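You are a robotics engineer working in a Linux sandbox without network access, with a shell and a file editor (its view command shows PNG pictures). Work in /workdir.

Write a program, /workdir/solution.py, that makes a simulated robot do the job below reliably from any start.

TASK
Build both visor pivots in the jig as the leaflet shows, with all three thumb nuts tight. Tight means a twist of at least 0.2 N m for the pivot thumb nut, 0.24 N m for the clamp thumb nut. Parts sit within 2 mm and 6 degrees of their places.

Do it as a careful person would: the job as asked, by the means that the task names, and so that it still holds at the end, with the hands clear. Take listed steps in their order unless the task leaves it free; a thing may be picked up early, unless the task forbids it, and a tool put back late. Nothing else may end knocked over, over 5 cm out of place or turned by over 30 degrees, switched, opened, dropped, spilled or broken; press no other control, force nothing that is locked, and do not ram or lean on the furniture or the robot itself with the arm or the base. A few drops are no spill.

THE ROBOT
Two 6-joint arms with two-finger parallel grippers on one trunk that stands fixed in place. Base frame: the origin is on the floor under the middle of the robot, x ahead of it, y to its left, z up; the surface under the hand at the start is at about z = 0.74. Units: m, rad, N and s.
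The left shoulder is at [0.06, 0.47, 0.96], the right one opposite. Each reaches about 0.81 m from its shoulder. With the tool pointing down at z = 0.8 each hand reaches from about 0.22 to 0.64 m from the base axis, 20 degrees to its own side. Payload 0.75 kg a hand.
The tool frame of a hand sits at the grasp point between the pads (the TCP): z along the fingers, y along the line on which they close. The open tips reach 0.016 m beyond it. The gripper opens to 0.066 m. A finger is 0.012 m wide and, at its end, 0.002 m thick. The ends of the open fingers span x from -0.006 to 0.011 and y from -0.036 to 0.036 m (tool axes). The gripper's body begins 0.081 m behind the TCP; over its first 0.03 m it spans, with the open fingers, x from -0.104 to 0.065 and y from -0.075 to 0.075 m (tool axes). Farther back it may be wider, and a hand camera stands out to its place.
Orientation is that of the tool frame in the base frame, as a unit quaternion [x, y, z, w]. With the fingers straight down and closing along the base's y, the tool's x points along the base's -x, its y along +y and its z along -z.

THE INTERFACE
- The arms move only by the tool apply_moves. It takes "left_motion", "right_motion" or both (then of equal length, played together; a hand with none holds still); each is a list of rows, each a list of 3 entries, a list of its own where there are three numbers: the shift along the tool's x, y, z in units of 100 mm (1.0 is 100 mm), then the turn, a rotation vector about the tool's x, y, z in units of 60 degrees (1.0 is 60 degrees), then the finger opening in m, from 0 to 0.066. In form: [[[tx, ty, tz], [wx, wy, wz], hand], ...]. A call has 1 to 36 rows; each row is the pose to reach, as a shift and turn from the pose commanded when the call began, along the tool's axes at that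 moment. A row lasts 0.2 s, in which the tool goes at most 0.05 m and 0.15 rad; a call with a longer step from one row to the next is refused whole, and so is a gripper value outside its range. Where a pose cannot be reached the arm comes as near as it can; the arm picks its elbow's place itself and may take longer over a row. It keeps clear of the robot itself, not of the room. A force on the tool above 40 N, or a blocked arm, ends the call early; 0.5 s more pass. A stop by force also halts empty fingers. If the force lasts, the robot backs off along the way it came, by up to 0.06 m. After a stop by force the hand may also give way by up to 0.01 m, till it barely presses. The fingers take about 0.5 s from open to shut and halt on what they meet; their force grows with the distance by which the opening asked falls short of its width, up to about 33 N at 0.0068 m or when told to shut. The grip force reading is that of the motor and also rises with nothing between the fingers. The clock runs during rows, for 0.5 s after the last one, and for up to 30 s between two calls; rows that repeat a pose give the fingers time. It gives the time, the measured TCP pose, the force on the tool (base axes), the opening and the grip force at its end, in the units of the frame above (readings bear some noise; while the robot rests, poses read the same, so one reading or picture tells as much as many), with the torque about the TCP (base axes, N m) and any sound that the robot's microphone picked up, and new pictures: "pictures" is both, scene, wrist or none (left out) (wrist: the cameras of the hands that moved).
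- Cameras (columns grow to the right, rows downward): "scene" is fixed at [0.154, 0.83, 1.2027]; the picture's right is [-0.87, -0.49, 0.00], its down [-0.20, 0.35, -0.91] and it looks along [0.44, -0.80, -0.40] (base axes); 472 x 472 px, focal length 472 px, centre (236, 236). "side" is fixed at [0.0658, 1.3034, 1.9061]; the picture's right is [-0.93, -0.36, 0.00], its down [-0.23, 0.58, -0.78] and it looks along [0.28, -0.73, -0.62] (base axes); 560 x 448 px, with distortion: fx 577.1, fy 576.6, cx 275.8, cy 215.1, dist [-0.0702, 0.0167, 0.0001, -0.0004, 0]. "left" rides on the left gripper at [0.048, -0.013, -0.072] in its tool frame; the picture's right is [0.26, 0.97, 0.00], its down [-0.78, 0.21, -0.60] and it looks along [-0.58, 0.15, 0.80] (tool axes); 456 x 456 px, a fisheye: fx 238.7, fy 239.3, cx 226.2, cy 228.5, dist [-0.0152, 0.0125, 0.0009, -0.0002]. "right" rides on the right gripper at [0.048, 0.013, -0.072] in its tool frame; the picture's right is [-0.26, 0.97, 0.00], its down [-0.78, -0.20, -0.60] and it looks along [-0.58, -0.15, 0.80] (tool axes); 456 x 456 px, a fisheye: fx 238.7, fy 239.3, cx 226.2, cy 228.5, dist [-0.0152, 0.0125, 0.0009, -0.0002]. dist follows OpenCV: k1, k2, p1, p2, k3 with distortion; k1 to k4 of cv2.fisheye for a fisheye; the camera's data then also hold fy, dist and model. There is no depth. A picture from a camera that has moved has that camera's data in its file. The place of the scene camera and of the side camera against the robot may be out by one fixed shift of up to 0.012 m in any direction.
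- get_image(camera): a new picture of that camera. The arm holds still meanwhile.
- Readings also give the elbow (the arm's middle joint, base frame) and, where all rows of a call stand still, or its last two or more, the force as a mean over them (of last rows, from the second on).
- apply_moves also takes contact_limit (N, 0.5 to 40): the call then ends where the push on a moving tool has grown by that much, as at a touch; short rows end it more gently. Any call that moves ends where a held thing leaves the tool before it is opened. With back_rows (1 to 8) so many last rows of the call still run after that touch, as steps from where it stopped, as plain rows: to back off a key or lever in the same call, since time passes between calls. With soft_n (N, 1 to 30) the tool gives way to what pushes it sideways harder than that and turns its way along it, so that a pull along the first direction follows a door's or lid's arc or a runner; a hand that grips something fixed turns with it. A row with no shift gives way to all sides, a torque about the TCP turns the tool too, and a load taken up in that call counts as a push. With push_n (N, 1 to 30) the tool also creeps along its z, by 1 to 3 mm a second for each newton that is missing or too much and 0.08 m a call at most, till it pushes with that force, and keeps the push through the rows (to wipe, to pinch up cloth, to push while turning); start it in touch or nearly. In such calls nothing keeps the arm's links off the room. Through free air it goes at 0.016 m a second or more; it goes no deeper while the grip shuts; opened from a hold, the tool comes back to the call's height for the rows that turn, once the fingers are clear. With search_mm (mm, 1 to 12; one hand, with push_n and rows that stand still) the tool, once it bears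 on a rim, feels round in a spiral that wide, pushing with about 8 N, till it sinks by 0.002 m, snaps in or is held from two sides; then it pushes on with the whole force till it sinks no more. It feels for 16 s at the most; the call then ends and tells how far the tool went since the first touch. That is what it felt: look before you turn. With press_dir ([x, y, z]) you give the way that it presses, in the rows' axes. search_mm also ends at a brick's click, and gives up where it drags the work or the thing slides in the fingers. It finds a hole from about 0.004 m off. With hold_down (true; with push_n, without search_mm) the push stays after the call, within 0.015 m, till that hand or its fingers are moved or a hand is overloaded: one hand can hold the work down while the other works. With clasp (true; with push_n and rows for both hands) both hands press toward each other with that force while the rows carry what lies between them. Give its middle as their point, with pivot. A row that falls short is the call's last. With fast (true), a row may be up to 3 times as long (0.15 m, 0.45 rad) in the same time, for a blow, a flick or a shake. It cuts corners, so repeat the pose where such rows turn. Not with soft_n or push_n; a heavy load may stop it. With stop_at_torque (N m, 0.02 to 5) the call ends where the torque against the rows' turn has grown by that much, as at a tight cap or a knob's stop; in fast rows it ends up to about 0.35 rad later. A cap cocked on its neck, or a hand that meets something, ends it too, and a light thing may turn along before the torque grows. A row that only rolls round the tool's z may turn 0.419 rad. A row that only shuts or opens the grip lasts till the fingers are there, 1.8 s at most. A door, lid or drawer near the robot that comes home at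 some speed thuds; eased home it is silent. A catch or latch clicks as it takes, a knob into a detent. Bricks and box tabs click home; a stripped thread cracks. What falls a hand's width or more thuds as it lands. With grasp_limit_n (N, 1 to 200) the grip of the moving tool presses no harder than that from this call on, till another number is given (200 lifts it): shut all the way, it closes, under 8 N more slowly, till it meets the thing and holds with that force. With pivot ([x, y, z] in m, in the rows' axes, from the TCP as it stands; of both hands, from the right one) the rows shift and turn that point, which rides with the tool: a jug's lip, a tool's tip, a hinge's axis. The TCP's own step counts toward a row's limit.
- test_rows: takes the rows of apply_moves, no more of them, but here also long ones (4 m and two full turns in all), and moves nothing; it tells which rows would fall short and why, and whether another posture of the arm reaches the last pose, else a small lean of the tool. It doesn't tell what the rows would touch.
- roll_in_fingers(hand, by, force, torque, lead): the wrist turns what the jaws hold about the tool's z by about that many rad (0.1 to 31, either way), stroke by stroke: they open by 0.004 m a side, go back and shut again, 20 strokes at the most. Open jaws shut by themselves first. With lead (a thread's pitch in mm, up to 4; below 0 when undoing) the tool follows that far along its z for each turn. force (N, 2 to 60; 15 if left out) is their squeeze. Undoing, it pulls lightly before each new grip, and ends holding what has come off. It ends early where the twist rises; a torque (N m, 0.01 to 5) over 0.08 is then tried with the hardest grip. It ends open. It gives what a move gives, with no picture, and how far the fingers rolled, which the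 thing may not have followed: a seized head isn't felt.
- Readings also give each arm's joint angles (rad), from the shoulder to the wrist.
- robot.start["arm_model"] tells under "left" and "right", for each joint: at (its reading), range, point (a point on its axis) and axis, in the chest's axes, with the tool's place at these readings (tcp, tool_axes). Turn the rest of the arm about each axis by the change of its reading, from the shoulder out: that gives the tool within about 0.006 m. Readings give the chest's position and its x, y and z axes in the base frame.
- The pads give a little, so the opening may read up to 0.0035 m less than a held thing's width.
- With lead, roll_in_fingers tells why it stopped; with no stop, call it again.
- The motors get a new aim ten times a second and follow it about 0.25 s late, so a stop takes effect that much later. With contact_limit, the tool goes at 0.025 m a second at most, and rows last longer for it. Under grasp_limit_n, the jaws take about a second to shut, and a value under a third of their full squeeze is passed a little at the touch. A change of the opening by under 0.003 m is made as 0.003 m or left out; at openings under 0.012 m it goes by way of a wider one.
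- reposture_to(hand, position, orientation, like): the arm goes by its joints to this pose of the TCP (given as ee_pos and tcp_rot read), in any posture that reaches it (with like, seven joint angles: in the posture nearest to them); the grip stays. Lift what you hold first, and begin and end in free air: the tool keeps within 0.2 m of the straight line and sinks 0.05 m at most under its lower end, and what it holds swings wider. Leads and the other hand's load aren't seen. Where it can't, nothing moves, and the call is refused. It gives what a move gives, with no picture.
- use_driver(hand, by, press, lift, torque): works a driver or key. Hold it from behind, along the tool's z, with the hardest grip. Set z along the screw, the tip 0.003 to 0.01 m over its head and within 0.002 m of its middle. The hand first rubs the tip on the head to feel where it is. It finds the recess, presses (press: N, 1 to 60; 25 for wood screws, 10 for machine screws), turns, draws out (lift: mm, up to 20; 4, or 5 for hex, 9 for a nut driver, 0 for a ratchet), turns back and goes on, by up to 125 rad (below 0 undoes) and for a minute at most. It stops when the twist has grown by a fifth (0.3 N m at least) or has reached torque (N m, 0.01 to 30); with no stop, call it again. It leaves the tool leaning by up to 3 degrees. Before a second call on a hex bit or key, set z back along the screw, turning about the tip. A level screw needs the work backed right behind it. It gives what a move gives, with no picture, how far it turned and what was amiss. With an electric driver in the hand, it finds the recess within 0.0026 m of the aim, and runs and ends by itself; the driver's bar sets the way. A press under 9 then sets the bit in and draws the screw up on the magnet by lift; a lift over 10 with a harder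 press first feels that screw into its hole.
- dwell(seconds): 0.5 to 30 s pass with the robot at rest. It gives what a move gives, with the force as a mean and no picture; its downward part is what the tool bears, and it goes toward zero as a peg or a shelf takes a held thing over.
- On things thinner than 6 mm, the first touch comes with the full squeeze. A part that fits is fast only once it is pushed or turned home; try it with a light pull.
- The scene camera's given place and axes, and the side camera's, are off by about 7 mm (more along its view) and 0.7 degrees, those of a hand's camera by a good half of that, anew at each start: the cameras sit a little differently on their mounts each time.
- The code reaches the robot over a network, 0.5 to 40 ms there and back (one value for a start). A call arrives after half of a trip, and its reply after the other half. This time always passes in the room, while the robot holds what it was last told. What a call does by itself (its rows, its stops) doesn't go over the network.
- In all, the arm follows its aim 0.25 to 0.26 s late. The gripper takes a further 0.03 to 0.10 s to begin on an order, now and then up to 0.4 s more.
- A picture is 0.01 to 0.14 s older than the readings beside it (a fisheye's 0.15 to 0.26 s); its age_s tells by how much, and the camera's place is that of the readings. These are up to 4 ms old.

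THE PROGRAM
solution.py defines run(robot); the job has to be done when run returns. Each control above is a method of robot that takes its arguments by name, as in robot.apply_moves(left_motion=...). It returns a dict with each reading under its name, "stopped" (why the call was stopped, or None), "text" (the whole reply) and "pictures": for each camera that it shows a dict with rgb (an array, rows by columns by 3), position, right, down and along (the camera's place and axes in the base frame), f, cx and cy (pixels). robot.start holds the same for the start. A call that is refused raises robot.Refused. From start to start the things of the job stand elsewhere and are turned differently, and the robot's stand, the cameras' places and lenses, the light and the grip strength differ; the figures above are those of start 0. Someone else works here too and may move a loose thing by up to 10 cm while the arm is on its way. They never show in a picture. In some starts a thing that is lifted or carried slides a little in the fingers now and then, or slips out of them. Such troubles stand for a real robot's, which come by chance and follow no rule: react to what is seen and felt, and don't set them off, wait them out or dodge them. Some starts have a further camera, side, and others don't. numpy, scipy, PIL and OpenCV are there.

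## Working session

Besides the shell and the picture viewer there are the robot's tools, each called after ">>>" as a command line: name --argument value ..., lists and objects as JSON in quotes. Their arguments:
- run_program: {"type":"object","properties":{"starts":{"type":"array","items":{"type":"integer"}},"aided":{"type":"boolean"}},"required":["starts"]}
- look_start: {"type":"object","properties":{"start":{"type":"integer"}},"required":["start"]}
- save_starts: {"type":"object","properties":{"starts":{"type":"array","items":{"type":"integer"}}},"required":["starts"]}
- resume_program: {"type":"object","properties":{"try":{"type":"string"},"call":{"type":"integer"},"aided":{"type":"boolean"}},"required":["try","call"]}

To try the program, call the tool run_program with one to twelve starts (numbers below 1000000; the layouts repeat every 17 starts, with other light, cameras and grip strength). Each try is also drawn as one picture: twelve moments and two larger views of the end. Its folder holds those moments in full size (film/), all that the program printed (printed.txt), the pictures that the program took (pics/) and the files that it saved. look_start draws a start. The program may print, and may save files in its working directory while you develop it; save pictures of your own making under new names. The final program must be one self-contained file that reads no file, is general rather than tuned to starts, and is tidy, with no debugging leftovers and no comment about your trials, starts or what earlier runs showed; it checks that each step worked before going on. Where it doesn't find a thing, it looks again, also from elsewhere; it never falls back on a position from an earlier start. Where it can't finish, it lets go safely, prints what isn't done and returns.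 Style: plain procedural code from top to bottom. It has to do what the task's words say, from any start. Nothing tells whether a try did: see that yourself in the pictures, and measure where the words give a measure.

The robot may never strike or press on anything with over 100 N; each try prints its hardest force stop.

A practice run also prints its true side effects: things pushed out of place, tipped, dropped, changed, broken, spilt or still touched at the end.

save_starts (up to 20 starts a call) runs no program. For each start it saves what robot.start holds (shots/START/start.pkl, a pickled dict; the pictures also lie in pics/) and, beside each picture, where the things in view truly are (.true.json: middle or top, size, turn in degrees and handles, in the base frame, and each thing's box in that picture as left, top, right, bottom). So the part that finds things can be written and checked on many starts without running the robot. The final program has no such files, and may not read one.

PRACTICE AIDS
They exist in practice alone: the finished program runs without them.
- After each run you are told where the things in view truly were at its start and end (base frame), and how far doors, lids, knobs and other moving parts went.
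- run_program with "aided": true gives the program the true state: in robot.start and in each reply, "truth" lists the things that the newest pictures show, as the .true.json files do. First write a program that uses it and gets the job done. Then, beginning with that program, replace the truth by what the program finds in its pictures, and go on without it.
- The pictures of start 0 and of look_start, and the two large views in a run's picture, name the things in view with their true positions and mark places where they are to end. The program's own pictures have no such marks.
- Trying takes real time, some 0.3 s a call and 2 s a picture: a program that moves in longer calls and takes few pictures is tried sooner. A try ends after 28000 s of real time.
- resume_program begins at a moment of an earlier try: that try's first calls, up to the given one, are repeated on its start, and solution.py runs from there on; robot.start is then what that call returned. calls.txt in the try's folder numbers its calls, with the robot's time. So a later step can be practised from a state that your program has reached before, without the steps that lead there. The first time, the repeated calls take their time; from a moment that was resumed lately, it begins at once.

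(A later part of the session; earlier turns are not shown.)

```bash
cd /workdir; sed -n 400,740p src/g_work.py
```

```text
def tighten(hand, twist):
    """Turns a nut on with the hardest grip till the wrist's give shows this twist. Gives the most that it showed."""
    arm, most = arms[hand], 0.0
    renew_command(hand)
    set_fingers(hand, 0, grasp_limit_n=200)
    gap = gap_of(hand)
    for k in range(16):
        angle = arm['sense'] * command_of(hand)[5] + 0.05
        if roll(hand, angle)['stopped'] or gap_of(hand) < gap - 1.5:
            break
        felt = WRIST_STIFFNESS * (angle - arm['sense'] * read_joints(hand)[5])
        note('     twist', round(angle, 2), round(felt, 2), state['reply'][hand + '_torque'][2], round(gap_of(hand), 1))  #D
        most = max(most, felt)
        if most >= twist or k > 3 and most < 0.15:
            break
    return most


def over_stud(hand, kind, side, height):
    """The tool's pose, turned as it is now, with its axis on a stud and the pads at a nut of this height."""
    point = apply(state['things']['jig'] @ place_of(kind, side), [0, 0, height + GRIPS[kind][1] + TIP])
    return flat(*point, yaw_of(tool(hand) @ DOWN)) @ DOWN


def reach_round(hand, kind, side, height, angle):
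    """Opens the hand, rolls it to an angle and brings it round a nut again. Gives the nut's height as then seen."""
    arms[hand]['opening'], arms[hand]['landings'] = GRIPS[kind][2] + 18, 2
    play(hand, [command_of(hand), lifted(hand, command_of(hand), 4)])
    roll(hand, angle)
    poise(hand, over_stud(hand, kind, side, height) @ shift(-3.5), 0, tolerance=1.3)
    view = take_view(hand)
    seen = on_its_pin(kind, side, view, height) if see_work(view) else None
    report(kind, side)  #D
    return max(0, height - 0.8 if seen is None else seen[2, 3])


def screw_down(hand, kind, side, height):
    """Runs a nut down its stud with a light grip, stroke by stroke, and then tightens it.
    The wrist's friction is part of the twist that it shows, so that has to pass the twist that is asked."""
    heights, twists, snug = [], [], False
    for _ in range(24):
        height = reach_round(hand, kind, side, height, -2.7)
        heights.append(height)
        note('    stroke', round(height, 1), snug)  #D
        if snug:
            twists.append(tighten(hand, TWISTS[kind] + 0.18))
            snug = twists[-1] > 0.15
        else:
            set_fingers(hand, 0, rest=0, grasp_limit_n=16)
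            if gap_of(hand) < GRIPS[kind][2] - 8:
                raise Trouble('the %s is not on its stud' % kind)
            stalled = len(heights) < 2 or 2.5 < height > heights[-2] - 0.3
            bear(hand, [over_stud(hand, kind, side, height - 1)], 0 if stalled else None)
            stopped = roll(hand, 2.7, stop_at_torque=0.1 if height < 2.5 else 0.2)['stopped']
            snug = stopped and height < 2.5 or max(heights[-2:]) < 1
        bear(hand, [tool(hand)], None)
        if twists and max(twists) >= TWISTS[kind] + max(0.08, 0.21 - 0.03 * sum(twist > 0.15 for twist in twists)):
            return
    raise Trouble('the %s does not come tight' % kind)


def knurl_turn(before, after):
    """The angle by which the 24 teeth of the clamp nut have turned between two views from one place."""
    angles = np.radians(np.arange(360))
    rim = [np.c_[r * np.cos(angles), r * np.sin(angles), np.full(360, 16)] for r in (14.4, 15, 15.6, 16.2)]
    pixels = project(before, apply(inv(camera(before)) @ state['things']['jig'] @ place_of('clamp', 0), rim))
    first, second = (np.fft.fft(sample(prepare(view)['sharp'], pixels), axis=1)[:, 20:29] for view in (before, after))
    return np.angle((first * second.conj()).sum()) / 24


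def clamp_holds(hand):
    """Rests the open fingers on the jig, either side of the clamp nut, and watches whether the nut turns back."""
    rests = [state['things']['jig'] @ flat(0, 0, DECK + TIP, yaw + aside) @ DOWN @ shift(-4)
             for aside in (0, 0.4, -0.4) for yaw in (0, np.pi)]
    rest = next((T for T in rests if reachable(hand, T, REACH - 4)), None)
    if rest is None:
        raise Trouble('the %s hand does not reach the middle of the jig' % hand)
    let_go(hand, 50)
    move(hand, rest @ shift(z=-45))
    if not settle_at(hand, rest @ shift(z=-5), 2.5):
        raise Trouble('the %s hand does not get down beside the clamp nut' % hand)
    press_down(hand, 7, 3)
    call('dwell', seconds=2)
    before = take_view(hand)
    call('dwell', seconds=8)
    after = take_view(hand)
    see_work(after)
    keep('watch', before, jig=state['things']['jig'], built=list(state['built']))  #D
    keep('watch', after, jig=state['things']['jig'], built=list(state['built']))  #D
    note('   WATCH %.2f' % np.degrees(knurl_turn(before, after)), 'Fz', push_of(hand), pose_gap(rest, tool(hand))[:3])  #D
    report('clamp', 0)  #D
    draw_back(hand, 24)
    return abs(knurl_turn(before, after)) < 0.006


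def unscrew_clamp(hand, stroke_end):
    """Runs the clamp nut up its stud till it lies loose on top of the thread. Gives its height then."""
    height = 0.0
    for stroke in range(8):
        height = min(7.5, reach_round(hand, 'clamp', 0, height, 2.7) + 1.1)
        set_fingers(hand, 0, rest=0, grasp_limit_n=16 if stroke else 200)
        bear(hand, [over_stud(hand, 'clamp', 0, height)], None)
        roll(hand, stroke_end)
        note('    unscrewed', round(height, 1), round(gap_of(hand), 1))  #D
    return height


def secure_clamp(hand):
    """A clamp nut that feels tight may yet work loose. It is then undone and run on afresh from another angle."""
    while state['seatings'] < 14 and not clamp_holds(hand):
        state['seatings'] += 1
        screw_down(hand, 'clamp', 0, unscrew_clamp(hand, -2.7 + 0.02 * ((state['seatings'] - 1) % 3)))


def check_clamp():
    """Tries the clamp nut once more between the finished pivots, since the work on the jig may have eased it."""
    hand, G, _ = hover_over('clamp', 0, (0.4, np.pi + 0.4))
    set_fingers(hand, 50, rest=0)
    if not settle_at(hand, state['things']['jig'] @ place_of('clamp', 0) @ G, 2.5):
        raise Trouble('the %s hand does not get to the clamp nut' % hand)
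    angle = arms[hand]['sense'] * read_joints(hand)[5]
    for _ in range(8):
        twist = tighten(hand, TWISTS['clamp'] + 0.18)
        bear(hand, [tool(hand)], None)
        report('clamp', 0)  #D
        if twist > TWISTS['clamp'] + 0.15:
            return let_go(hand, 44)
        reach_round(hand, 'clamp', 0, 0, angle)
    raise Trouble('the clamp nut does not come tight')


def finish(hand, kind, side, height):
    """Lets go of a fitted part, or first screws it down, and looks whether it sits in its place."""
    if kind in TWISTS:
        screw_down(hand, kind, side, height)
    if kind == 'clamp':
        secure_clamp(hand)
    let_go(hand, GRIPS[kind][2] + 9)
    arms[hand]['opening'] = OPEN
    view = look_from(hand, raised(hand, shift(*tool(hand)[:2, 0] * -10) @ tool(hand), tool(hand)[2, 3] + 5))
    state['built'].append((kind, place_of(kind, side)))
    seen = on_its_pin(kind, side, view) if see_work(view) else None
    report(kind, side)  #D
    if seen is None or kind not in TWISTS and not sits(kind, seen):
        state['built'].pop()
        raise Trouble('the %s does not sit in its place' % kind)
    state['mistaken'] = []


def hover_over(kind, side, ways=()):
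    """Finds the work from above a part's place. Gives the hand, its grip on a part there, and the view."""
    def effort(hand, G):
        wound_up = arms[hand]['sense'] * posture(hand, place @ G)[5] > 2
        return norm(pose_gap(place @ G, tool(hand)) * [1, 1, 1, 40, 40, 40]) + 1000 * wound_up * (kind in TWISTS)

    place = state['things']['jig'] @ place_of(kind, side)
    grips = [(hand, grip_on(kind, spin)) for hand in HANDS for spin in ways or spins(kind)]
    grips = [(hand, G) for hand, G in grips if reachable(hand, place @ G, REACH - 6)]
    if not grips:
        raise Trouble('no hand reaches the place of the %s' % kind)
    hand, G = min(grips, key=lambda grip: effort(*grip))
    use(hand)
    arms[hand]['opening'] = OPEN
    view = look_from(hand, place @ G @ shift(z=-38))
    if not see_work(view):
        raise Trouble('the jig is not where it was')
    return hand, G, view


def square_pawl(side):
    """A pawl is free to swing on its pin. Squares it between the pads where it has swung. Gives the last view of it."""
    for limit in (0.042, 0.06, 0.09, 0.1):
        hand, G, view = hover_over('pawl', side)
        seen = on_its_pin('pawl', side, view)
        report('pawl', side)  #D
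        if seen is None:
            make_sure_of('pawl', side)
        elif -0.038 < yaw_of(seen) < limit:
            return view
        else:
            goal = state['things']['jig'] @ place_of('pawl', side) @ shift(1.4, 0, 1.5) @ G
            set_fingers(hand, 19, rest=0)
            if settle_at(hand, shift(z=6) @ goal):
                move(hand, goal, pace=14, rest=1)
                note('   arrive', pose_gap(goal, tool(hand))[:3], 'Fz', push_of(hand))  #D
                set_fingers(hand, 0, grasp_limit_n=200)
                bear(hand, [tool(hand)], None)
                let_go(hand, 19)
    raise Trouble('the pawl does not lie square on its pin')


def check_pivot(side):
    """Squares a pivot's pawl and sees that the small parts beside it are still on their pins."""
    view = square_pawl(side)
    missed = [kind for kind in ('buffer', 'catch') if is_built(kind, side) and on_its_pin(kind, side, view) is None]
    for kind in missed:
        make_sure_of(kind, side)


def make_sure_of(kind, side):
    """Looks for a fitted part from right above it, and strikes it from the work if it is gone."""
    if on_its_pin(kind, side, hover_over(kind, side)[2]) is None:
        state['built'] = [(other, T) for other, T in state['built'] if (other, T[0, 3] < 0) != (kind, side)]
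        raise Trouble('the %s has come off its pin' % kind)


def found_in_place(kind, side):
    """After a mishap: looks whether the part sits on its pin all the same. Gives the hand and its height, or None."""
    hand, _, view = hover_over(kind, side)
    seen = on_its_pin(kind, side, view, 4 * (kind in TWISTS))
    if seen is None or not (seen[2, 3] < 9.5 if kind in TWISTS else sits(kind, seen)):
        return None
    state['loose'] = [part for part in state['loose'] if part['kind'] != kind or not is_over('jig', middle_of(part))]
    return hand, seen[2, 3]


# ---------------------------------------------------------------- the job

def survey():
    """Views of the whole table, half of them by each hand; each time from other places."""
    views, aside = [], (0, 50, -40, 25)[state['surveys'] % 4]
    state['surveys'] += 1
    for hand, edge, inward in (('left', 560, -1), ('right', -460, 1)):
        use(hand)
        for x, lean, ys in ((300, 0, (0, 200, 400)), (425, 0, (480, 300, 100)), (545, 0.35, (0, 200, 400))):
            views += [overview(hand, x + abs(aside) / 3, edge + inward * (y + aside), lean) for y in ys]
        balance_colours(hand, [view for view in views if view['hand'] == hand])
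    for view in views:  #D
        keep('survey', view)  #D
    return views


def jig_views(hand, jig):
    """Views of the jig with the hand turned and leant in many ways."""
    use(hand)
    centre, views = apply(jig, [0, 0, DECK]), []
    out = centre - arms[hand]['shoulder']
    for spin, lean, tip, distance in ((0, 0, 0, 130), (-1.2, 0.5, 0.3, 100), (-2.4, 0.3, -0.3, 140),
                                      (0, 0.7, 0, 80), (1.2, 0.5, -0.35, 100), (2.4, 0.3, 0.3, 140)):
        for more in np.arange(0, 1, 0.05):
            T = shift(*centre) @ turn(z=np.arctan2(out[1], out[0])) @ turn(y=-lean - more) @ turn(x=tip) \
                @ turn(z=spin) @ DOWN @ shift(-10, 0, -distance)
            if reachable(hand, T, REACH - 4):
                views.append(look_from(hand, T))
                break
    for view in views:  #D
        keep('jig', view)  #D
    return views


def take_stock():
    """Finds the jig, the boards and all loose parts; the first time also the errors of the arms."""
    views = survey()
    if 'things' in state:
        find_jig(views)
        for hand, board in find_boards(fixture_map(views)).items():
            note('board', hand, show(board), show(state['things'][hand]))  #D
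            if norm((board - state['things'][hand])[:2, 3]) > 10:
                state['things'][hand] = board
    else:
        for hand in HANDS:
            find_mount(hand, [view for view in views if view['hand'] == hand])
        things = find_fixtures(fixture_map(views))
        all_views = views + jig_views('right', things['jig']) + jig_views('left', things['jig'])
        calibrate(all_views, things, (36, 10))
        things.update(find_boards(fixture_map(views)))
        calibrate(all_views, things, (10, 0))
        state['things'] = things
    state['loose'] = find_parts(views)


def fetch(kind, side):
    """Gets a part into a hand that can fit it, first moving it to a better spot if need be."""
    place, other = (apply(state['things']['jig'], fitting_point(kind, k)) for k in (side, 1 - side))
    parts, takers = [part for part in state['loose'] if part['kind'] == kind], fitters(kind, side)
    if not parts:
        raise Trouble('no %s is to be seen' % kind)
    part = min(parts, key=lambda p: (not is_over('jig', middle_of(p)), nearer_hand(middle_of(p)) not in takers,
                                     (other - place)[1] * middle_of(p)[1]))
    for _ in range(7):
        examine(part)
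        plan = plan_fitting(part, side, part['pose']) if part['flat'] else None
        if plan is None:
            lay_aside(part, side)
        elif take(plan[0], part, *plan[1:3]):
            return plan[0], plan[3]
        if not any(other is part for other in state['loose']):
            part = state['loose'][-1]
    raise Trouble('the %s cannot be taken' % kind)


def do_step(kind, side, after_mishap):
    if not state['built'] or not all(fitters(*job) for job in STEPS):
        place_jig()
    fitted = found_in_place(kind, side) if after_mishap else None
    if fitted is None:
        for part in [part for part in state['loose'] if part['kind'] == kind and is_over('jig', middle_of(part))]:
            examine(part)
            lay_aside(part, side)
        if kind in ('buffer', 'wheel', 'cover'):
            check_pivot(side)
        hand, way = fetch(kind, side)
        fitted = hand, fit_part(hand, kind, side, way)
    finish(fitted[0], kind, side, fitted[1])


def run(robot):
    state.update(robot=robot, reply=robot.start, built=[], loose=[], mistaken=[], surveys=0, seatings=0)
    for hand in HANDS:
        set_up_arm(hand, robot.start)
    mishaps, unsure, checked = [], True, False
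    while not checked and mishaps.count(steps_left()) < 6 and len(mishaps) < 18:
        try:
            if unsure:
                for hand in HANDS:
                    free_hand(hand)
                take_stock()
            unsure = False
            snap((steps_left() + ['check'])[0])  #D
            if steps_left():
                do_step(*steps_left()[0], steps_left() in mishaps)
            else:
                check_clamp()
                checked = True
        except (Trouble, robot.Refused) as trouble:
            print('Mishap:', trouble)
            note('MISHAP', trouble)  #D
            mishaps.append(steps_left())
            unsure = True
    for hand in HANDS:
        for action in (free_hand, park):
            try:
                action(hand)
            except (Trouble, robot.Refused) as trouble:
                print('Mishap:', trouble)
    left_over = ['%s %d' % (kind, side + 1) for kind, side in steps_left()]
    if checked:
        print('Both pivots are built and all three nuts are tight.')
    else:
        print('Not done: ' + ', '.join(left_over + ['the last check of the clamp nut']))
```

```bash
cd /workdir; cat src/a_head.py src/b_arm.py; cat w/t_plan.py; cat w/data.py
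```

```text
"""Builds two visor pivots in their jig. Lengths are in mm, angles in rad, poses are 4 x 4 matrices."""
from functools import lru_cache
from itertools import product

import cv2
import numpy as np
from scipy.spatial import ConvexHull
from scipy.spatial.transform import Rotation

HANDS = ('left', 'right')
TABLE = 740.0
state = {}
arms = {}


# ---------------------------------------------------------------- poses

def shift(x=0.0, y=0.0, z=0.0):
    T = np.eye(4)
    T[:3, 3] = x, y, z
    return T


def turn(x=0.0, y=0.0, z=0.0):
    T = np.eye(4)
    T[:3, :3] = cv2.Rodrigues(np.array([x, y, z], float))[0]
    return T


def step(d):
    """The pose made of the shift d[:3] and the rotation vector d[3:]."""
    return shift(*d[:3]) @ turn(*d[3:])


def unstep(T):
    return np.r_[T[:3, 3], Rotation.from_matrix(T[:3, :3]).as_rotvec()]


def inv(T):
    U = np.eye(4)
    U[:3, :3] = T[:3, :3].T
    U[:3, 3] = -T[:3, :3].T @ T[:3, 3]
    return U


def apply(T, points):
    return np.asarray(points, float) @ T[:3, :3].T + T[:3, 3]


def norm(v):
    return np.linalg.norm(v, axis=-1)


def unit(v):
    return v / np.maximum(norm(v), 1e-9)[..., None]


def wrap(angle):
    return (angle + np.pi) % (2 * np.pi) - np.pi


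def yaw_of(T):
    return np.arctan2(T[1, 0] - T[0, 1], T[0, 0] + T[1, 1])


def tilt_of(T):
    return np.arccos(np.clip(T[2, 2], -1, 1))


def flat(x, y, z, yaw=0.0):
    return shift(x, y, z) @ turn(z=yaw)


DOWN = turn(y=np.pi)


# ---------------------------------------------------------------- arms

JOINTS = [0, 1, 3, 4, 5, 6]
SHOULDER = np.eye(6)[1]    # the joint that lowers the whole arm
WRIST = 199.7          # from the wrist's centre to the TCP
REACH = 594.0          # from the shoulder to the wrist's centre
TIP = 15.8             # from the TCP to the fingertips
WRIST_STIFFNESS = 12.5   # N m for each rad that the last joint trails its command
GIVE = np.array([6, 6, 2.8, 9, 3.6, 0]) / 1e6      # rad by which each joint yields to a torque of 1 N mm
TRUNK = 214.0          # the middle of the gripper's body has to stay ahead of this
OPEN = 66.0
CLEAR = 865.0          # height of the TCP on the way from place to place
LOWEST = np.array([-1.9, -1.2, 0.5, -1.3, 0.2, -2.98])
HIGHEST = np.array([1.9, 1.2, 2.9, 1.3, 2.15, 2.98])


def set_up_arm(hand, start):
    model = start['arm_model'][hand]
    chest = np.array(start['chest position'])
    home = shift(*1000 * (model['tcp'] + chest))
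    home[:3, :3] = Rotation.from_matrix(np.array(model['tool_axes']).T).as_matrix()
    points = 1000 * (np.array(model['point']) + chest)[JOINTS]
    arms[hand] = dict(
        home=home, at=np.array(model['at'])[JOINTS], points=points, shoulder=points[1],
        axes=unit(np.array(model['axis'])[JOINTS]),
        sense=np.sign(model['axis'][0][2]),    # of the first and last joints: the arms are mirror images
        mount=inv(read_pose(hand, start)) @ picture_pose(start['pictures'][hand]),
        errors=np.zeros(12),       # of the six joints' readings, and of the camera's mount
        lag=np.array([[-2.5, 6, -0.5, -2, -4, -3], [2.8, 43, 11, 2, 4, 3]]) / 1000,
        landing=np.array([2, 6, 6, -1, 1, 2]) / 1000, landings=1,
        command=None, opening=OPEN, holds=None)


def forward(hand, q, jacobian=False):
    arm = arms[hand]
    T, axes, points = np.eye(4), [], []
    for axis, point, angle in zip(arm['axes'], arm['points'], q - arm['at']):
        axes.append(T[:3, :3] @ axis)
        points.append(apply(T, point))
        joint = turn(*axis * angle)
        joint[:3, 3] = point - joint[:3, :3] @ point
        T = T @ joint
    T = T @ arm['home']
    if jacobian:
        return T, np.r_[np.cross(axes, T[:3, 3] - points).T, np.transpose(axes)]
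    return T


def pose_gap(goal, T):
    return np.r_[goal[:3, 3] - T[:3, 3], cv2.Rodrigues(goal[:3, :3] @ T[:3, :3].T)[0].ravel()]


def inverse(hand, goal, q):
    scale = np.array([1, 1, 1, 300, 300, 300])
    for _ in range(25):
        T, J = forward(hand, q, True)
        J = J * scale[:, None]
        d = np.linalg.solve(J.T @ J + 5 * np.eye(6), J.T @ (pose_gap(goal, T) * scale))
        q = q + d / max(1, abs(d).max() / 0.4)
        if abs(d).max() < 1e-5:
            break
    return q


def stretch(hand, T):
    return norm(apply(T, [0, 0, -WRIST]) - arms[hand]['shoulder'])


def posture(hand, goal):
    """The true joint angles for a pose of the tool, or None if it is out of reach."""
    if stretch(hand, goal) > REACH:
        return None
    out = apply(goal, [0, 0, -WRIST]) - arms[hand]['shoulder']
    swing = np.arctan2(out[1], out[0])
    swing, roll = arms[hand]['sense'] * np.array([swing, wrap(swing - yaw_of(goal @ DOWN))])
    q = inverse(hand, goal, np.array([swing, 0.5, 1.4, 0, 1.25, roll]))
    q[5] = wrap(q[5])
    read = q - arms[hand]['errors'][:6]
    if (read < LOWEST).any() or (read > HIGHEST).any() or norm(pose_gap(goal, forward(hand, q))) > 0.2:
        return None
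    return q


def clear_of_trunk(T):
    return apply(T, [(-60, 0, -125), (0, 43, -70), (0, -43, -70)])[:, 0].min() > TRUNK


def read_pose(hand, reply):
    T = shift(*1000 * np.array(reply[hand + '_ee_pos']))
    T[:3, :3] = Rotation.from_quat(reply[hand + '_tcp_rot']).as_matrix()
    return T


def read_joints(hand):
    """The joint angles that agree best with both the angles and the pose as they read."""
    q = np.array(state['reply'][hand + '_joint angles'])[JOINTS]
    T, J = forward(hand, q, True)
    scale = np.array([1, 1, 1, 200, 200, 200]) / 200
    J = J * scale[:, None]
    gap = pose_gap(read_pose(hand, state['reply']), T) * scale
    return q + np.linalg.solve(J.T @ J + np.eye(6), J.T @ gap)


def tool(hand):
    """Where the tool truly is."""
    return forward(hand, read_joints(hand) + arms[hand]['errors'][:6])


def gap_of(hand):
    return 1000 * state['reply'][hand + '_opening']


def push_of(hand):
    """The upward force on the tool."""
    return state['reply'][hand + '_ft_force'][2]


def call(control, **arguments):
    state['reply'] = getattr(state['robot'], control)(**arguments)
    return state['reply']


def send(hand, rows, **options):
    """Plays rows, each a step from the pose now commanded, with the opening that the hand has been given."""
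    arm = arms[hand]
    motion = [[[float(v) for v in d[:3] / 100], [float(v) for v in d[3:] * 3 / np.pi], float(arm['opening']) / 1000]
              for d in rows]
    reply = call('apply_moves', **{hand + '_motion': motion}, **options)
    if reply['stopped'] or 'short by' in reply['text']:
        arm['command'] = None
    if arm['holds'] and ('left the tool' in reply['text'] or gap_of(hand) < arm['holds']['gap'] - 5):
        raise Trouble('the %s slipped out of the fingers' % release(hand, known=False)['kind'])
    return reply


def release(hand, known=True):
    """Books what the hand held as a loose part again."""
    hold, arms[hand]['holds'] = arms[hand]['holds'], None
    state['loose'].append(dict(kind=hold['kind'], pose=tool(hand) @ hold['pose'], flat=known))
    return state['loose'][-1]


def renew_command(hand):
    """Tells the arm anew where it is to be, since rows only give steps from there; after a stop, where it is."""
    arm, here = arms[hand], np.clip(read_joints(hand) - 0.012 * SHOULDER, LOWEST - 0.05, HIGHEST + 0.05)
    for q in [here] if arm['command'] is None else [arm['command'], here]:
        T = forward(hand, q)
        try:
            call('reposture_to', hand=hand, position=(T[:3, 3] / 1000).tolist(),
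                 orientation=Rotation.from_matrix(T[:3, :3]).as_quat().tolist(), like=np.insert(q, 2, 0).tolist())
        except state['robot'].Refused:
            continue
        arm['command'] = q
        return
    raise Trouble('the %s arm takes no command where it is' % hand)


def command_of(hand):
    """The joint angles that the arm has been told to take."""
    if arms[hand]['command'] is None:
        renew_command(hand)
    return arms[hand]['command']


def play(hand, commands, **options):
    """Plays a row for each of these joint commands. Tells whether all were played."""
    arm = arms[hand]
    while commands:
        batch, commands = commands[:20], commands[20:]
        origin = inv(forward(hand, command_of(hand)))
        arm['command'] = batch[-1]
        send(hand, [unstep(origin @ forward(hand, q)) for q in batch], **({} if commands else options))
        if arm['command'] is None:
            return False
    return True


def lags(hand, q):
    """How far friction and weight hold the joints off their commands as they rise (first row) and as they fall."""
    reach = norm((apply(forward(hand, q), [0, 0, -WRIST]) - arms[hand]['shoulder'])[:2])
    return arms[hand]['lag'] + np.outer([30e-6, 68e-6], SHOULDER) * (reach - 500)


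def bear(hand, goals, load):
    """Leads the tool through nearby poses while it presses straight down as if it were to sink by load more.
    With no load (None) the joints are left in the middle of their friction."""
    offsets, commands = arms[hand]['errors'][:6], []
    q = read_joints(hand) + offsets
    lag = lags(hand, q).mean(0)
    if load is not None:
        give = forward(hand, q, True)[1][2] * [0, 1, 1, 0, 0, 0]
        lag = np.r_[lag[0], lags(hand, q)[0, 1], lag[2:]] + load * give / (give @ give)
    for goal in goals:
        q = inverse(hand, goal, q)
        commands.append(q - offsets - lag)
    play(hand, commands)


def press_down(hand, distance, load):
    bear(hand, [shift(z=-d) @ tool(hand) for d in np.r_[np.arange(0, distance, 2.5), distance, distance]], load)


def lowered(hand, q, depth):
    """The joint angles with which the shoulder alone has let the tool down by depth."""
    return q - SHOULDER * depth / forward(hand, q, True)[1][2, 1]


def lifted(hand, q, height):
    """The command with which the shoulder, that has come down under the command q, lifts the tool again."""
    return lowered(hand, q, -height) - SHOULDER * np.ptp(lags(hand, q)[:, 1])


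def poise(hand, goal, above, vigour=1.0, tolerance=0.6, point=(0, 0, 0), **options):
    """Lifts the tool, shakes the joints loose and lets it down by the shoulder alone till it is so far above a nearby
    goal; and again, while a point that rides with the tool would miss its place there."""
    arm, offsets = arms[hand], arms[hand]['errors'][:6]
    aim = lowered(hand, inverse(hand, goal, read_joints(hand) + offsets), -above) - offsets
    swing = vigour * np.array([12, 0, -20, 20, 20, 20]) / 1000
    for k in range(5):
        q = aim - arm['landing']
        up = lifted(hand, q, 10 * vigour - above)
        rows = [up + swing * share for share in (1, 1, 0.5, 0.2, 0, 0)] + [(up + 2 * q) / 3, q, q]
        if not play(hand, [(command_of(hand) + rows[0]) / 2] + rows, **options):
            continue
        arm['landings'] += 1
        arm['landing'] += (read_joints(hand) - aim) / min(arm['landings'], 3)
        end = forward(hand, lowered(hand, read_joints(hand) + offsets, tool(hand)[2, 3] - goal[2, 3]))
        note('     poise', (end - goal)[:2] @ np.r_[point, 1], round(tool(hand)[2, 3] - goal[2, 3], 1),  #D
             (read_joints(hand) - q) * 1e3, 'Fz', state['reply'][hand + '_ft_force'][2])  #D
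        if norm(apply(end, point) - apply(goal, point)) < tolerance * (1 + k / 5):
            return


def sink(hand, depth, **options):
    """Lets the tool down slowly by the shoulder alone."""
    q = command_of(hand)
    play(hand, [lowered(hand, q, d) for d in np.r_[np.arange(2, depth, 2), depth, depth]], **options)


def roll(hand, angle, **options):
    """Turns the last joint so that the tool rolls to this angle from the middle of its range."""
    arm = arms[hand]
    by = angle - arm['sense'] * command_of(hand)[5]
    arm['command'] = np.r_[arm['command'][:5], arm['sense'] * angle]
    return send(hand, [np.eye(6)[5] * a for a in np.linspace(0, by, int(abs(by) / 0.41) + 2)[1:]], **options)


def follow(hand, path, rest=0, free=True, **options):
    """Leads the joints through the readings in path, each commanded ahead by what its friction holds back.
    A move through free air also shows how much that is."""
    arm, command = arms[hand], command_of(hand)
    last, run, commands = read_joints(hand), np.zeros(6), []
    lag = lags(hand, last)
    stuck = np.array([np.minimum(lag[0], last - command), np.maximum(lag[1], last - command)])
    before = last, command, arm['lag'].copy()  #D
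    for q in path:
        moves = abs(q - last) > 0.0012
        run = np.where(moves, q - last + run * (run * (q - last) > 0), run)
        lag = lags(hand, q)
        aim = np.where(moves, q - np.where(run > 0, *np.where(abs(run) < 0.03, stuck, lag)), command)
        d = unstep(inv(forward(hand, command)) @ forward(hand, aim))
        count = int(max(norm(d[:3]) / 46, norm(d[3:]) / 0.142)) + 1
        commands += [command + (aim - command) * k / count for k in range(1, count + 1)]
        last, command = np.where(moves, q, last), aim
    if not play(hand, commands + [command] * rest, **options):
        return False
    seen = read_joints(hand) - command
    MOVES.append((hand, before, np.array(path[-3:]), len(path), run, command, read_joints(hand)))  #D
    for side, sign in enumerate((1, -1)):
        change = np.clip(seen - lag[side], -0.012, 0.012) * [0.2, 0.35, 0.15, 0.15, 0.1, 0.2]
        arm['lag'][side] += change * (run * sign > 0.02) * free
    return True


def move(hand, *goals, pace=42.0, rest=0, force=(0, 0, 0), **options):
    """Takes the tool along straight lines through true poses, leading it by what it takes to exert a force."""
    offsets = arms[hand]['errors'][:6]
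    q0, path = read_joints(hand) + offsets, []
    for goal in goals:
        q1 = posture(hand, goal)
        if q1 is None:
            raise Trouble('the %s hand cannot reach %s' % (hand, goal[:3, 3].round()))
        start = forward(hand, q0)
        count = int(max(norm(goal[:3, 3] - start[:3, 3]) / pace, norm(unstep(inv(start) @ goal)[3:]) / 0.13)) + 1
        for k in np.arange(1, count + 1) / count:
            q = q0 + (q1 - q0) * k
            T, J = forward(hand, q, True)
            T[:3, 3] = start[:3, 3] + (goal[:3, 3] - start[:3, 3]) * k
            path.append((inverse(hand, T, q) if stretch(hand, T) < REACH + 3 else q) - offsets + GIVE * (force @ J[:3]))
        q0 = q1
    return follow(hand, path, rest, not any(force), **options)


def within_reach(hand, T, limit=REACH - 8):
    """T, leant outward about its TCP as far as the arm's length asks."""
    out = unit((T[:3, 3] - arms[hand]['shoulder']) * [1, 1, 0])
    for lean in np.arange(0, 1.0, 0.02):
        leant = shift(*T[:3, 3]) @ turn(out[1] * lean, -out[0] * lean) @ shift(*-T[:3, 3]) @ T
        if stretch(hand, leant) < limit:
            break
    return leant


def raised(hand, T, height):
    """The pose straight above T at this height, drawn in toward the shoulder if the arm is too short for it."""
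    T = shift(z=max(0.0, height - T[2, 3])) @ T
    inward = unit((arms[hand]['shoulder'] - T[:3, 3]) * [1, 1, 0])
    while stretch(hand, T) > REACH - 1:
        T = shift(*inward) @ T
    return T


def travel(hand, goal, **options):
    """Goes to a pose over the top of everything on the table."""
    for _ in range(2):
        here = tool(hand)
        way = [raised(hand, T, CLEAR) for T in (here, goal) if T[2, 3] < CLEAR - 12]
        if norm(here[:2, 3] - goal[:2, 3]) < 25 and min(here[2, 3], goal[2, 3]) > CLEAR - 45:
            way = []
        if move(hand, *[T for T in way if posture(hand, T) is not None], goal, **options):
            return
    raise Trouble('the %s arm is stopped on its way' % hand)


def draw_back(hand, distance=34.0, **options):
    """Draws the hand straight back along its fingers."""
    here = tool(hand)
    q = read_joints(hand) + arms[hand]['errors'][:6]
    path = [inverse(hand, here @ shift(z=-d), q) - arms[hand]['errors'][:6] for d in np.r_[2, 6, 11, 20, distance]]
    follow(hand, path, **options)


def set_fingers(hand, opening, rest=1, **options):
    arms[hand]['opening'] = opening
    send(hand, [np.zeros(6)] * (1 + rest), **options)


def park(hand):
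    side = np.sign(arms[hand]['shoulder'][1])
    goal = flat(330, 420 * side, 900) @ DOWN
    if norm(tool(hand)[:3, 3] - goal[:3, 3]) > 30:
        travel(hand, goal)


class Trouble(Exception):
    """A step cannot be done."""
import sys,time;sys.path.insert(0,'w')
from data import *
import os;os.chdir('/tmp')
g=lib(*sorted(glob.glob('/workdir/src/[a-z]_*.py')),'/workdir/src/dev.py');G=type('G',(),g);g['note']=lambda *a:None
for r in sys.argv[1:] or RUNS:
    D,th=calibrated(g,r);G.state.update(things=th,built=[]);G.TRUTH.clear()
    for t in truths(D):G.TRUTH[t['name'],round(t['centre'][1],2)]=t
    G.state['loose']=G.true_parts();t0=time.time()
    P=[];j0=G.show(th['jig'])
    try:
        for k in range(8):
            p=G.next_move()
            if not p: break
            if p[0] is G.pull_jig:
                P.append(p[1][0]+'%d,%d'%tuple(p[2][:2]));th['jig']=G.shift(*p[2])@th['jig']
            else:
                P.append(p[1][0]+' PUSH end%d %.2f lean%.2f'%(p[2],p[3],max(G.tilt_of(T@G.DOWN) for T in G.push_path(*p[1:]))));th['jig']=G.swung(p[2],p[3])
    except Exception as e: print(r,e,P);continue
    print('%2d'%(int(r.split('start')[1])%17),'front',G.state['front'],j0[[0,1,3]].round(),P,G.show(th['jig'])[[0,1,3]].round(),'in',round(G.apply(th['jig'],G.SHAPES['jig']['corners'])[:,0].min()-G.state['front']),'%.1fs'%(time.time()-t0))
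    if os.environ.get('Q'): continue
    lev=lambda x:740+8*any(G.is_over(h,x) for h in G.HANDS)
    for p in G.state['loose']:
        c=G.apply(p['pose'],G.SHAPES[p['kind']]['corners'])
        if max(lev(x) for x in c)>741: p['pose'][2,3]=748
    o=[]
    for kind,side in G.STEPS:
        place=G.apply(th['jig'],G.fitting_point(kind,side));other=G.apply(th['jig'],G.fitting_point(kind,1-side))
        part=min((p for p in G.state['loose'] if p['kind']==kind),key=lambda p:(other-place)[1]*G.middle_of(p)[1]);s=kind[:3]+':'
        for k in range(3):
            pl=G.plan_fitting(part,side,part['pose'])
            if pl: s+=pl[0][0].upper();break
            t0=time.time();pl=G.plan_move(part,side)
            if not pl: s+='NONE';break
            s+=pl[0][0]+'%d'%np.degrees(G.tilt_of(pl[1]@G.DOWN))+('(%ds)'%(time.time()-t0) if time.time()-t0>3 else '');T=pl[3]@G.inv(pl[1]);part['pose']=G.flat(*T[:2,3],lev(T[:3,3]),G.yaw_of(T))
        o.append(s);G.state['loose']=[p for p in G.state['loose'] if p is not part]
    print('    ',*o,flush=True)
import pickle,cv2,numpy as np,glob,sys
sys.path.insert(0,'/workdir/w')
from mont import mont
def load(run):
    D=pickle.load(open(f'/workdir/runs/{run}/log.pkl','rb'))
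    for e in D['log']: e['view']['rgb']=cv2.imdecode(e['view'].pop('png'),1)
    return D
def lib(*files):
    g={'note':print,'keep':lambda *a,**k:None};files=files or sorted(glob.glob('/workdir/src/[a-z]_*.py'))
    for f in files: exec(compile(open(f).read(),f,'exec'),g)
    return g
np.set_printoptions(suppress=True,precision=1,linewidth=220)
NAMES={'pivot jig':'jig','back plate':'plate','ratchet wheel':'wheel','pawl':'pawl','buffer':'buffer','release catch':'catch','pivot cover':'cover','pivot thumb nut':'nut','clamp thumb nut':'clamp'}
def draw(g,view,items,s=3,crop=True,pad=14,gam=.7,size=None,dots=True):
    U=[]
    for kind,T in items:
        rows=g['visible_edges'](kind,T,view,[i for i in items if i[1] is not T]);u=g['project'](view,g['apply'](g['inv'](g['camera'](view))@T,rows[:,:3]));U.append(u)
    u=np.concatenate(U) if U else np.zeros((0,2))
    a,b=(np.maximum(U[0].min(0)-pad,0).astype(int),np.minimum(U[0].max(0)+pad,455).astype(int)) if crop else (np.zeros(2,int),np.array([456,456]))
    if (b-a).min()<5: a,b=np.zeros(2,int),np.array([456,456])
    if size: s=size/(b-a).max()
    im=cv2.resize(view['rgb'][a[1]:b[1],a[0]:b[0],::-1],None,fx=s,fy=s,interpolation=cv2.INTER_CUBIC);im=((im/255.)**gam*255).astype(np.uint8)
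    fr=g['is_free'](g['prepare'](view),u)
    for p,f in zip((u-a+.5)*s-.5,fr) if dots else (): cv2.circle(im,(int(round(p[0])),int(round(p[1]))),1 if s>3.5 else 0,(255,0,255) if f else (0,255,0),-1)
    return im
def setup(g,D):
    g['state'].clear();g['arms'].clear()
    for h in ('left','right'): g['set_up_arm'](h,D['start'])
def truths(D):
    T={}
    for L in [D['start'].get('truth')]+[e['truth'] for e in D['log']]:
        for t in L or []:
            if not any(n==t['name'] and np.linalg.norm(np.array(c)-t['centre'])<.01 for n,c in T): T[t['name'],tuple(t['centre'])]=t
    return list(T.values())
def calibrated(g,r):
    D=load(r);setup(g,D);er,th,fr=pickle.load(open(f'/workdir/runs/{r}/cal.pkl','rb'));g['state']['front']=fr
    for h in er:g['arms'][h].update(er[h])
    return D,th
RUNS=[r.split('/')[-1] for r in sorted(glob.glob('/workdir/runs/00[78]_*'))]
def restore(g,D):
    g['arms'].clear();g['arms'].update(D['arms']);g['state'].clear();g['state'].update(D['state'])
    for h in ('left','right'): g['balance_colours'](h,[e['view'] for e in D['log'] if e['tag']=='survey' and e['view']['hand']==h][:9])
```

```bash
cd /workdir; export OMP_NUM_THREADS=1 OPENBLAS_NUM_THREADS=1; cat w/dbg.py; python w/dbg.py 034_start119 0 2000 'twist|stroke|unscrewed|sunk|nudge|   work|placed|arrive|again|in hand|poise|peck' | cut -c1-170 | head -120
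```

```text
import sys,re
r=sys.argv[1];a=int(sys.argv[2]) if len(sys.argv)>2 else 0;b=int(sys.argv[3]) if len(sys.argv)>3 else 99999
skip=sys.argv[4] if len(sys.argv)>4 else 'found|next|again|arrive|risen'
pend='';last=0
for l in open('/workdir/runs/%s/dbg.txt'%r):
    m=re.match(r'\[(\d+) (\d+)s\] *(.*)',l)
    if not m: 
        if a<=last<=b: print(l.rstrip()[:150])
        continue
    c=last=int(m[1]);t=re.sub(r'\s+',' ',m[3]).replace('[ ','[').replace(' ]',']').replace('-0. ','0 ').replace('. ',' ').replace('.]',']')
    if not a<=c<=b or re.match(skip,t): continue
    if t.startswith(('in hand','work')) and 'full' not in skip:
        v=[float(x) for x in re.search(r'\[(.*?)\]',t)[1].split()];rest=t.split(']')[1].split()
        big=max(map(abs,v[:3]))>1.0 or max(map(abs,v[3:]))>25 or float(rest[0])<0.55
        pend+=' {%s%s %s}'%(t[0],'['+' '.join('%g'%x for x in v[:3])+' | '+' '.join('%.0f'%x for x in v[3:])+']' if big else '',rest[0][1:]);continue
    if t.startswith('peck'):
        p=re.findall(r'\[(.*?)\]',t);t='p%s aim[%s] miss[%s] tilt[%s] Fz%s'%(t.split()[1],p[0],p[1],' '.join('%.0f'%float(x) for x in p[2].split()[:2]),p[3].split()[2])
    if t.startswith('> '): t=t[:110]
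    print(('%d %ss '%(c,m[2]) if t.startswith(('=','MIS','exam','lay','pull')) else '%d '%c)+t+pend);pend=''
22 mount left [-3.5 -0.9 1.8 0.3 0.5 -0.1] 0.98
22 mount right [-3.8 1 4.3 1.4 0.1 -2.3] 0.97
38 calibration 22 [5.3 6.5 19 7.6 7 4.6 2.7 2.5 2.3 1.4 4.1 2 2 4.8 3.2 4.3 5.8 4.9 5.9 5 4.1 3.9]
38 left [16.4 -4.4 8.3 -71.7 -15.8 -17.4 -0.2 -0.1 0.3 -4.4 -0.1 0.9] [504.3 337.4 740 0.8 0]
38 right [22.1 9.2 -20.2 -32.5 -26.7 29.4 -0.5 0.3 -0.6 -2.4 0.4 -1.9] [498.9 -301 740 0.5 0]
38 calibration 22 [5.5 2.9 2.5 3.6 2.7 2.1 2.7 2.5 2.3 1.5 4.5 1.8 2.2 5.1 2.9 3.8 5.7 4.6 6.3 3.2 4.1 4.9]
38 left [16.4 0.4 -0.7 -73.2 -11.4 -19 0 -0.2 0.1 -6.6 -0.1 1.3] [507.3 307.3 740 1.7 0]
38 right [20.9 10 -21.4 -33.2 -26.8 30.3 -0.4 0.3 -0.5 -2.6 0.8 -1.6] [499.6 -301.4 740 0.4 0]
38 found catch [477.5 411.2 752] 0.8
38 found catch [352.5 -411.2 752] 0.75
38 next catch 0.25
38 found pawl [633.8 -322.5 752] 0.76
38 found pawl [608.8 208.8 752] 0.75
38 next pawl 0.02
38 found clamp [466.2 -393.8 752] 0.77
38 next clamp 0.16
38 found cover [595 420 752] 0.85
38 found cover [612.5 -215 752] 0.84
38 next cover 0.2
38 found buffer [433.8 -165 752] 0.67
38 found buffer [355 333.8 752] 0.54
38 next buffer 0.03
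38 found plate [423.8 -251.2 752] 0.78
38 found plate [423.8 231.2 752] 0.68
38 next plate 0.35
38 found wheel [520 -207.5 752] 1.36
38 found wheel [545 173.8 752] 1.19
38 next wheel 0.64
38 found nut [580 308.8 752] 1.52
38 found nut [556.2 -310 752] 1.37
38 next nut 0.78
38 96s ===== ('plate', 0)
38 plan 572.9903 inf [510.3 -7.5 740 156.2 0] front 290.0
41 115s pull right [510 -7.8 771.6] [-58.6 -60.2 0] 0.32 {w .78}
46 124s pulled [-54.1 -58.4 11.2] 8.8
52 jig at [462.5 -67.5 740 165.1 0]
52 plan 455.2268 inf [458.4 -67.7 737.9 166 0.4] front 290.0 {w[3.9 1.2 -2.1 | -5 3 15] .72}
54 push right 1 -0.8999999999999999 [340.2 -105.9 762 76 0.2] [409.9 58.7 762.4 21.9 16.2] {w[0.5 -1.4 2.5 | 3 -3 1] .72}
58 pushed [5.4 -14.6 -20.6] [-9.2 -12.9 2.4]
63 jig at [500 -2.5 740 126.5 0]
63 plan 280.45853 inf [493.7 -2.6 739.7 126.9 0.6] front 290.0 {w[3.7 5.1 -0.3 | -5 9 7] .74}
65 175s pull left [494.1 -2.3 771.7] [-20 13.3 0] 0.32 {w .82}
69 180s pulled [-17.3 12 4] 11.0
74 jig at [475 17.5 740 126.8 0]
74 plan 272.63196 inf [476.9 7.6 739.6 127.5 0.5] front 290.0 {w[-9 4.4 -0.4 | -6 6 12] .79}
75 194s pull left [476.1 10.2 770.6] [-19.9 13.5 0] 0.2 {w[2.3 -0.7 0.1 | 13 -2 -11] .88}
79 200s pulled [-17.7 12.6 2.2] 9.5
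84 jig at [460 27.5 740 126.9 0]
84 plan 170.3377 inf [458.4 20.5 740 127.7 0.7] front 290.0 {w[-4.7 5.5 0 | -9 7 14] .81}
87 220s pull right [459.8 20.4 771.8] [-45.4 -55.9 0] 0.28 {w[-0.8 -1.1 0.4 | 6 -9 1] .75}
93 230s pulled [-44.1 -53.4 3.8] 10.6
99 jig at [417.5 -32.5 740 112.7 0]
99 plan 0.0 0.0 [413.7 -34 737.5 111.7 0.2] front 290.0 {w[0.1 4.1 -2.5 | 0 -3 -18] .69}
102 259s examine plate [431 226.8 748 151.9 0] [746.8 0.6] True 0.73
105 take left plate [-0.6 -0.4 0.1 -0.3 0.2 -1.9] 0.83
113 hover [1 1.3 8.5 12.1 -11.7 -5.2] {w[1.4 -0.2 4.1 | -4 8 1] .83}
114 > apply_moves ['stopped in row 6 (left hand): the held thing left the tool; the commanded pose is now the meas
114 278s MISHAP the plate slipped out of the fingers
138 jig at [415 -32.5 740 111.7 0]
138 board left [505 307.5 740 3 0] [507.3 307.3 740 1.7 0] {w[-1.1 1.9 -2.1 | -0 -6 -2] .67}
138 board right [497.5 -300 740 0 0] [499.6 -301.4 740 0.4 0]
138 found catch [477.5 412.5 752] 0.79
138 found catch [352.5 -410 752] 0.76
138 next catch 0.26
138 found pawl [635 -321.2 752] 0.76
138 found pawl [607.5 208.8 752] 0.73
138 next pawl 0.01
138 found clamp [465 -393.8 752] 0.72
138 next clamp 0.13
138 found cover [612.5 -213.8 752] 0.85
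138 found cover [595 421.2 752] 0.84
138 next cover 0.19
138 found buffer [435 -172.5 752] 0.6
138 found buffer [355 333.8 752] 0.59
138 next buffer 0.34
138 found plate [423.8 -252.5 752] 0.8
138 found plate [393.8 21.2 772] 0.6
138 next plate 0.32
138 found wheel [520 -208.8 752] 1.32
138 found wheel [543.8 175 752] 1.17
138 next wheel 0.61
138 found nut [581.2 308.8 752] 1.52
138 found nut [555 -311.2 752] 1.5
138 next nut 0.79
138 325s ===== ('plate', 0)
138 plan 0.0 0.0 [413.7 -34.3 737.9 111.6 0.3] front 295.0
143 352s examine plate [396 13.1 765.5 110.7 8.6] [765.5 8.6] False 0.76 {w[1.6 -0.4 2.8 | -2 10 2] .72}
143 352s lay aside left plate grip [9.5 0 18.8 180 0] to [486 90.7 759.8 -75 0]
147 take left plate [0.4 -0.2 -0.1 0.2 0.4 -0.6] 0.78
158 387s examine plate [486.9 82.5 740 104.5 0] [740 0.4] True 0.82
161 take left plate [1.2 -0.2 1.4 -0.6 8.1 -1] 0.85
167 hover [0.7 -0.6 14.8 -1.4 -0.5 -4] {w .82}
172 home [1.4 0.3 0.5 0.9 1 1.1] F [-4.5 5.6 6.8] {w .83}
176 414s ===== ('plate', 1) {w[1.8 0.4 -0.5 | -3 -0 1] .71}
179 423s examine plate [440.4 -260 755 -89.7 12.7] [764.6 12.7] False 0.2
181 431s examine plate [402.7 -248.2 754.5 92.7 13.8] [751.5 13.8] False 0.17
181 431s MISHAP the plate is not where it seemed to be
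205 jig at [417.5 -35 740 111.8 0]
205 board left [505 307.5 740 3 0] [507.3 307.3 740 1.7 0] {w[4.2 3.5 -1.8 | 1 -11 3] .72}
205 board right [497.5 -300 740 0 0] [499.6 -301.4 740 0.4 0]
205 found catch [352.5 -412.5 752] 0.77
205 found catch [477.5 411.2 752] 0.77
205 next catch 0.23
205 found pawl [607.5 208.8 752] 0.77
205 found pawl [633.8 -321.2 752] 0.75
205 next pawl 0.01
205 found clamp [465 -392.5 752] 0.79
205 next clamp 0.14
205 found cover [592.5 420 752] 0.86
205 found cover [612.5 -213.8 752] 0.84
205 next cover 0.2
205 found buffer [435 -172.5 752] 0.62
205 found buffer [355 332.5 752] 0.59
205 next buffer 0.03
205 found plate [451.2 -307.5 752] 0.78
205 next plate 0.35
205 found wheel [520 -206.2 752] 1.33
205 found wheel [542.5 175 752] 1.1
205 next wheel 0.65
205 found nut [580 308.8 752] 1.52
```

```bash
cd /workdir; export OMP_NUM_THREADS=1 OPENBLAS_NUM_THREADS=1; for r in 034_start123 034_start126; do echo == $r; python w/dbg.py $r 0 400 'twist|stroke|unscrewed|sunk|nudge|work|placed|arrive|again|in hand|poise|peck|found|next|mount|calib|left|right|jig at|board' | cut -c1-130 | grep -E 'plan|pull|push|MISHAP|=====' | head -48; done
```

```text
== 034_start123
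38 95s ===== ('plate', 0)
38 plan 515.10754 inf [519.4 36.3 740 167.1 0] front 300.0
41 117s pull right [518.9 35.5 772.2] [-72.6 -80 0] 0.52
46 125s pulled [-44.9 -48.7 4.4] 0.0
52 plan 496.66998 inf [488.1 -1.3 740.1 177.8 0.4] front 300.0
53 143s pull right [487.1 -1.8 771.4] [-64.7 -70.9 0] 0.28
60 155s pulled [-56.8 -62.7 3.8] 0.0
66 plan 455.5445 inf [445.9 -50.3 738 179.3 0.1] front 300.0
67 172s pull right [445.4 -50.2 768.6] [-24.4 -26.5 0] 0.0
73 180s pulled [-20.3 -25.5 1.3] 7.2
79 plan 470.09833 inf [427.7 -75.5 737.7 179.4 0.3] front 300.0
81 204s pull left [426.5 -77.4 773.7] [-8.3 22.5 0] 0.4
85 209s pulled [-1.6 22.3 2.3] 12.1
90 plan 472.98163 inf [426 -56.9 740.2 -172.5 0.7] front 300.0
93 push right 1 -0.8999999999999999 [329.9 -131.9 761.2 97.3 0.1] [335.1 46.8 761.6 43.2 2.4]
97 pushed [15.4 -8.4 -9.8] [-13.5 -29.2 4]
103 plan 303.3092 inf [444.1 29.4 740.3 143.3 0.5] front 300.0
104 256s pull right [443.5 29.5 770.5] [-9.7 -22 0] 0.24
108 262s pulled [-12 -18.2 0.6] 9.700000000000001
115 plan 325.48 inf [432.3 11.8 740.8 148.7 0.1] front 300.0
116 282s pull right [431.2 12.4 770.8] [-7.3 -16.5 0] 0.16
120 287s pulled [-8.2 -15.2 0.6] 8.8
127 plan 230.84995 inf [424.6 -3.4 740.9 148.6 0.2] front 300.0
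129 push right -1 -0.8999999999999999 [551.1 4.1 761.8 58.8 32.1] [438.7 -137.2 761.8 4.7 0]
133 pushed [-0.9 9.7 4.7] [9.6 8 -3.6]
139 plan 237.14778 inf [418.7 -10.6 737.8 144.4 0.4] front 300.0
141 push right -1 -0.8999999999999999 [546.7 -13.4 761.8 54.3 26.3] [423.5 -145.5 761.8 0.2 0]
145 pushed [-9.6 3.1 -13.3] [11.8 7.6 8]
151 plan 285.42325 inf [401.1 -33.1 738.2 129.6 0.6] front 300.0
152 365s pull right [401.3 -32.7 769.9] [14.1 11.1 0] 0.0
162 378s pulled [16.2 12.8 15.4] 7.2
168 394s MISHAP the jig does not come within reach
190 440s ===== ('plate', 0)
190 plan 172.82195 inf [417.1 -19.4 740 130.2 0.1] front 300.0
192 push right -1 -0.6 [540.2 -53 761.4 40.1 17.2] [444.6 -136.4 761.4 4 0.1]
198 pushed [-14.5 4.5 -11.4] [23 12.7 1.1]
204 plan 32.66214 32.66214 [375.4 -47.8 740.3 103.8 0.1] front 300.0
230 528s ===== ('plate', 1)
277 616s ===== ('clamp', 0)
== 034_start126
42 107s ===== ('plate', 0)
42 plan 545.15875 inf [460.1 111.9 740 149.4 0] front 235.0
45 130s pull left [460.4 112.6 769.6] [-15.9 8.5 0] 0.0
49 135s pulled [-14.1 7.5 0.8] 7.4
54 plan 553.8744 inf [446.3 118.7 738.3 149.6 0.2] front 235.0
55 148s pull left [446.3 120 770.1] [-15.8 8.6 0] 0.0
59 153s pulled [-13.7 7.6 0.8] 7.4
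64 plan 465.30872 inf [432.8 126.6 738.7 149.6 0.5] front 235.0
65 167s pull left [432.3 127.7 770.2] [17.7 -16.3 0] 0.0
69 173s pulled [18.9 -16.7 9.4] 7.1000000000000005
74 plan 455.8144 inf [451.2 109.8 738.8 149.6 0.5] front 235.0
75 187s pull left [451.5 110.2 770.5] [-31.5 17.4 0] 0.0
79 193s pulled [-28.4 16.1 1.2] 7.4
84 plan 343.47177 inf [423.8 125.5 739 149.8 0.4] front 235.0
87 214s pull right [423.2 126 772.7] [-50 -81.9 0] 0.6
92 222s pulled [-34.2 -53.5 14.6] 0.0
99 plan 344.46747 inf [396.6 81.7 739.3 151.3 0.4] front 235.0
100 243s pull right [395.7 82.6 770.8] [-25 -41 0] 0.32
104 250s pulled [-20.1 -40.7 2.7] 11.1
111 plan 185.69173 inf [376.3 42.8 740.7 143.8 0.1] front 235.0
113 push right -1 -0.6 [504 38.3 762.2 54.1 28.8] [431.5 -65.8 762 18 0.2]
118 pushed [-7.6 0.8 -14.3] [11.8 12.5 6]
124 plan 175.97162 inf [367 29.2 740.7 135 0.1] front 235.0
126 push right -1 -0.6 [492.6 6 761.8 44.9 19.5] [404.5 -85.3 761.8 8.8 0]
130 pushed [-13.6 1.5 -11.4] [23 12.2 0.8]
135 plan 6.092167 6.092167 [327.1 -2.2 739.7 109 0.2] front 235.0
154 359s MISHAP the plate slipped out of the fingers
177 403s ===== ('plate', 0)
177 plan 21.57936 21.57936 [325.8 -2.4 740.2 109 0] front 237.5
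216 498s ===== ('plate', 1)
239 542s ===== ('clamp', 0)
```

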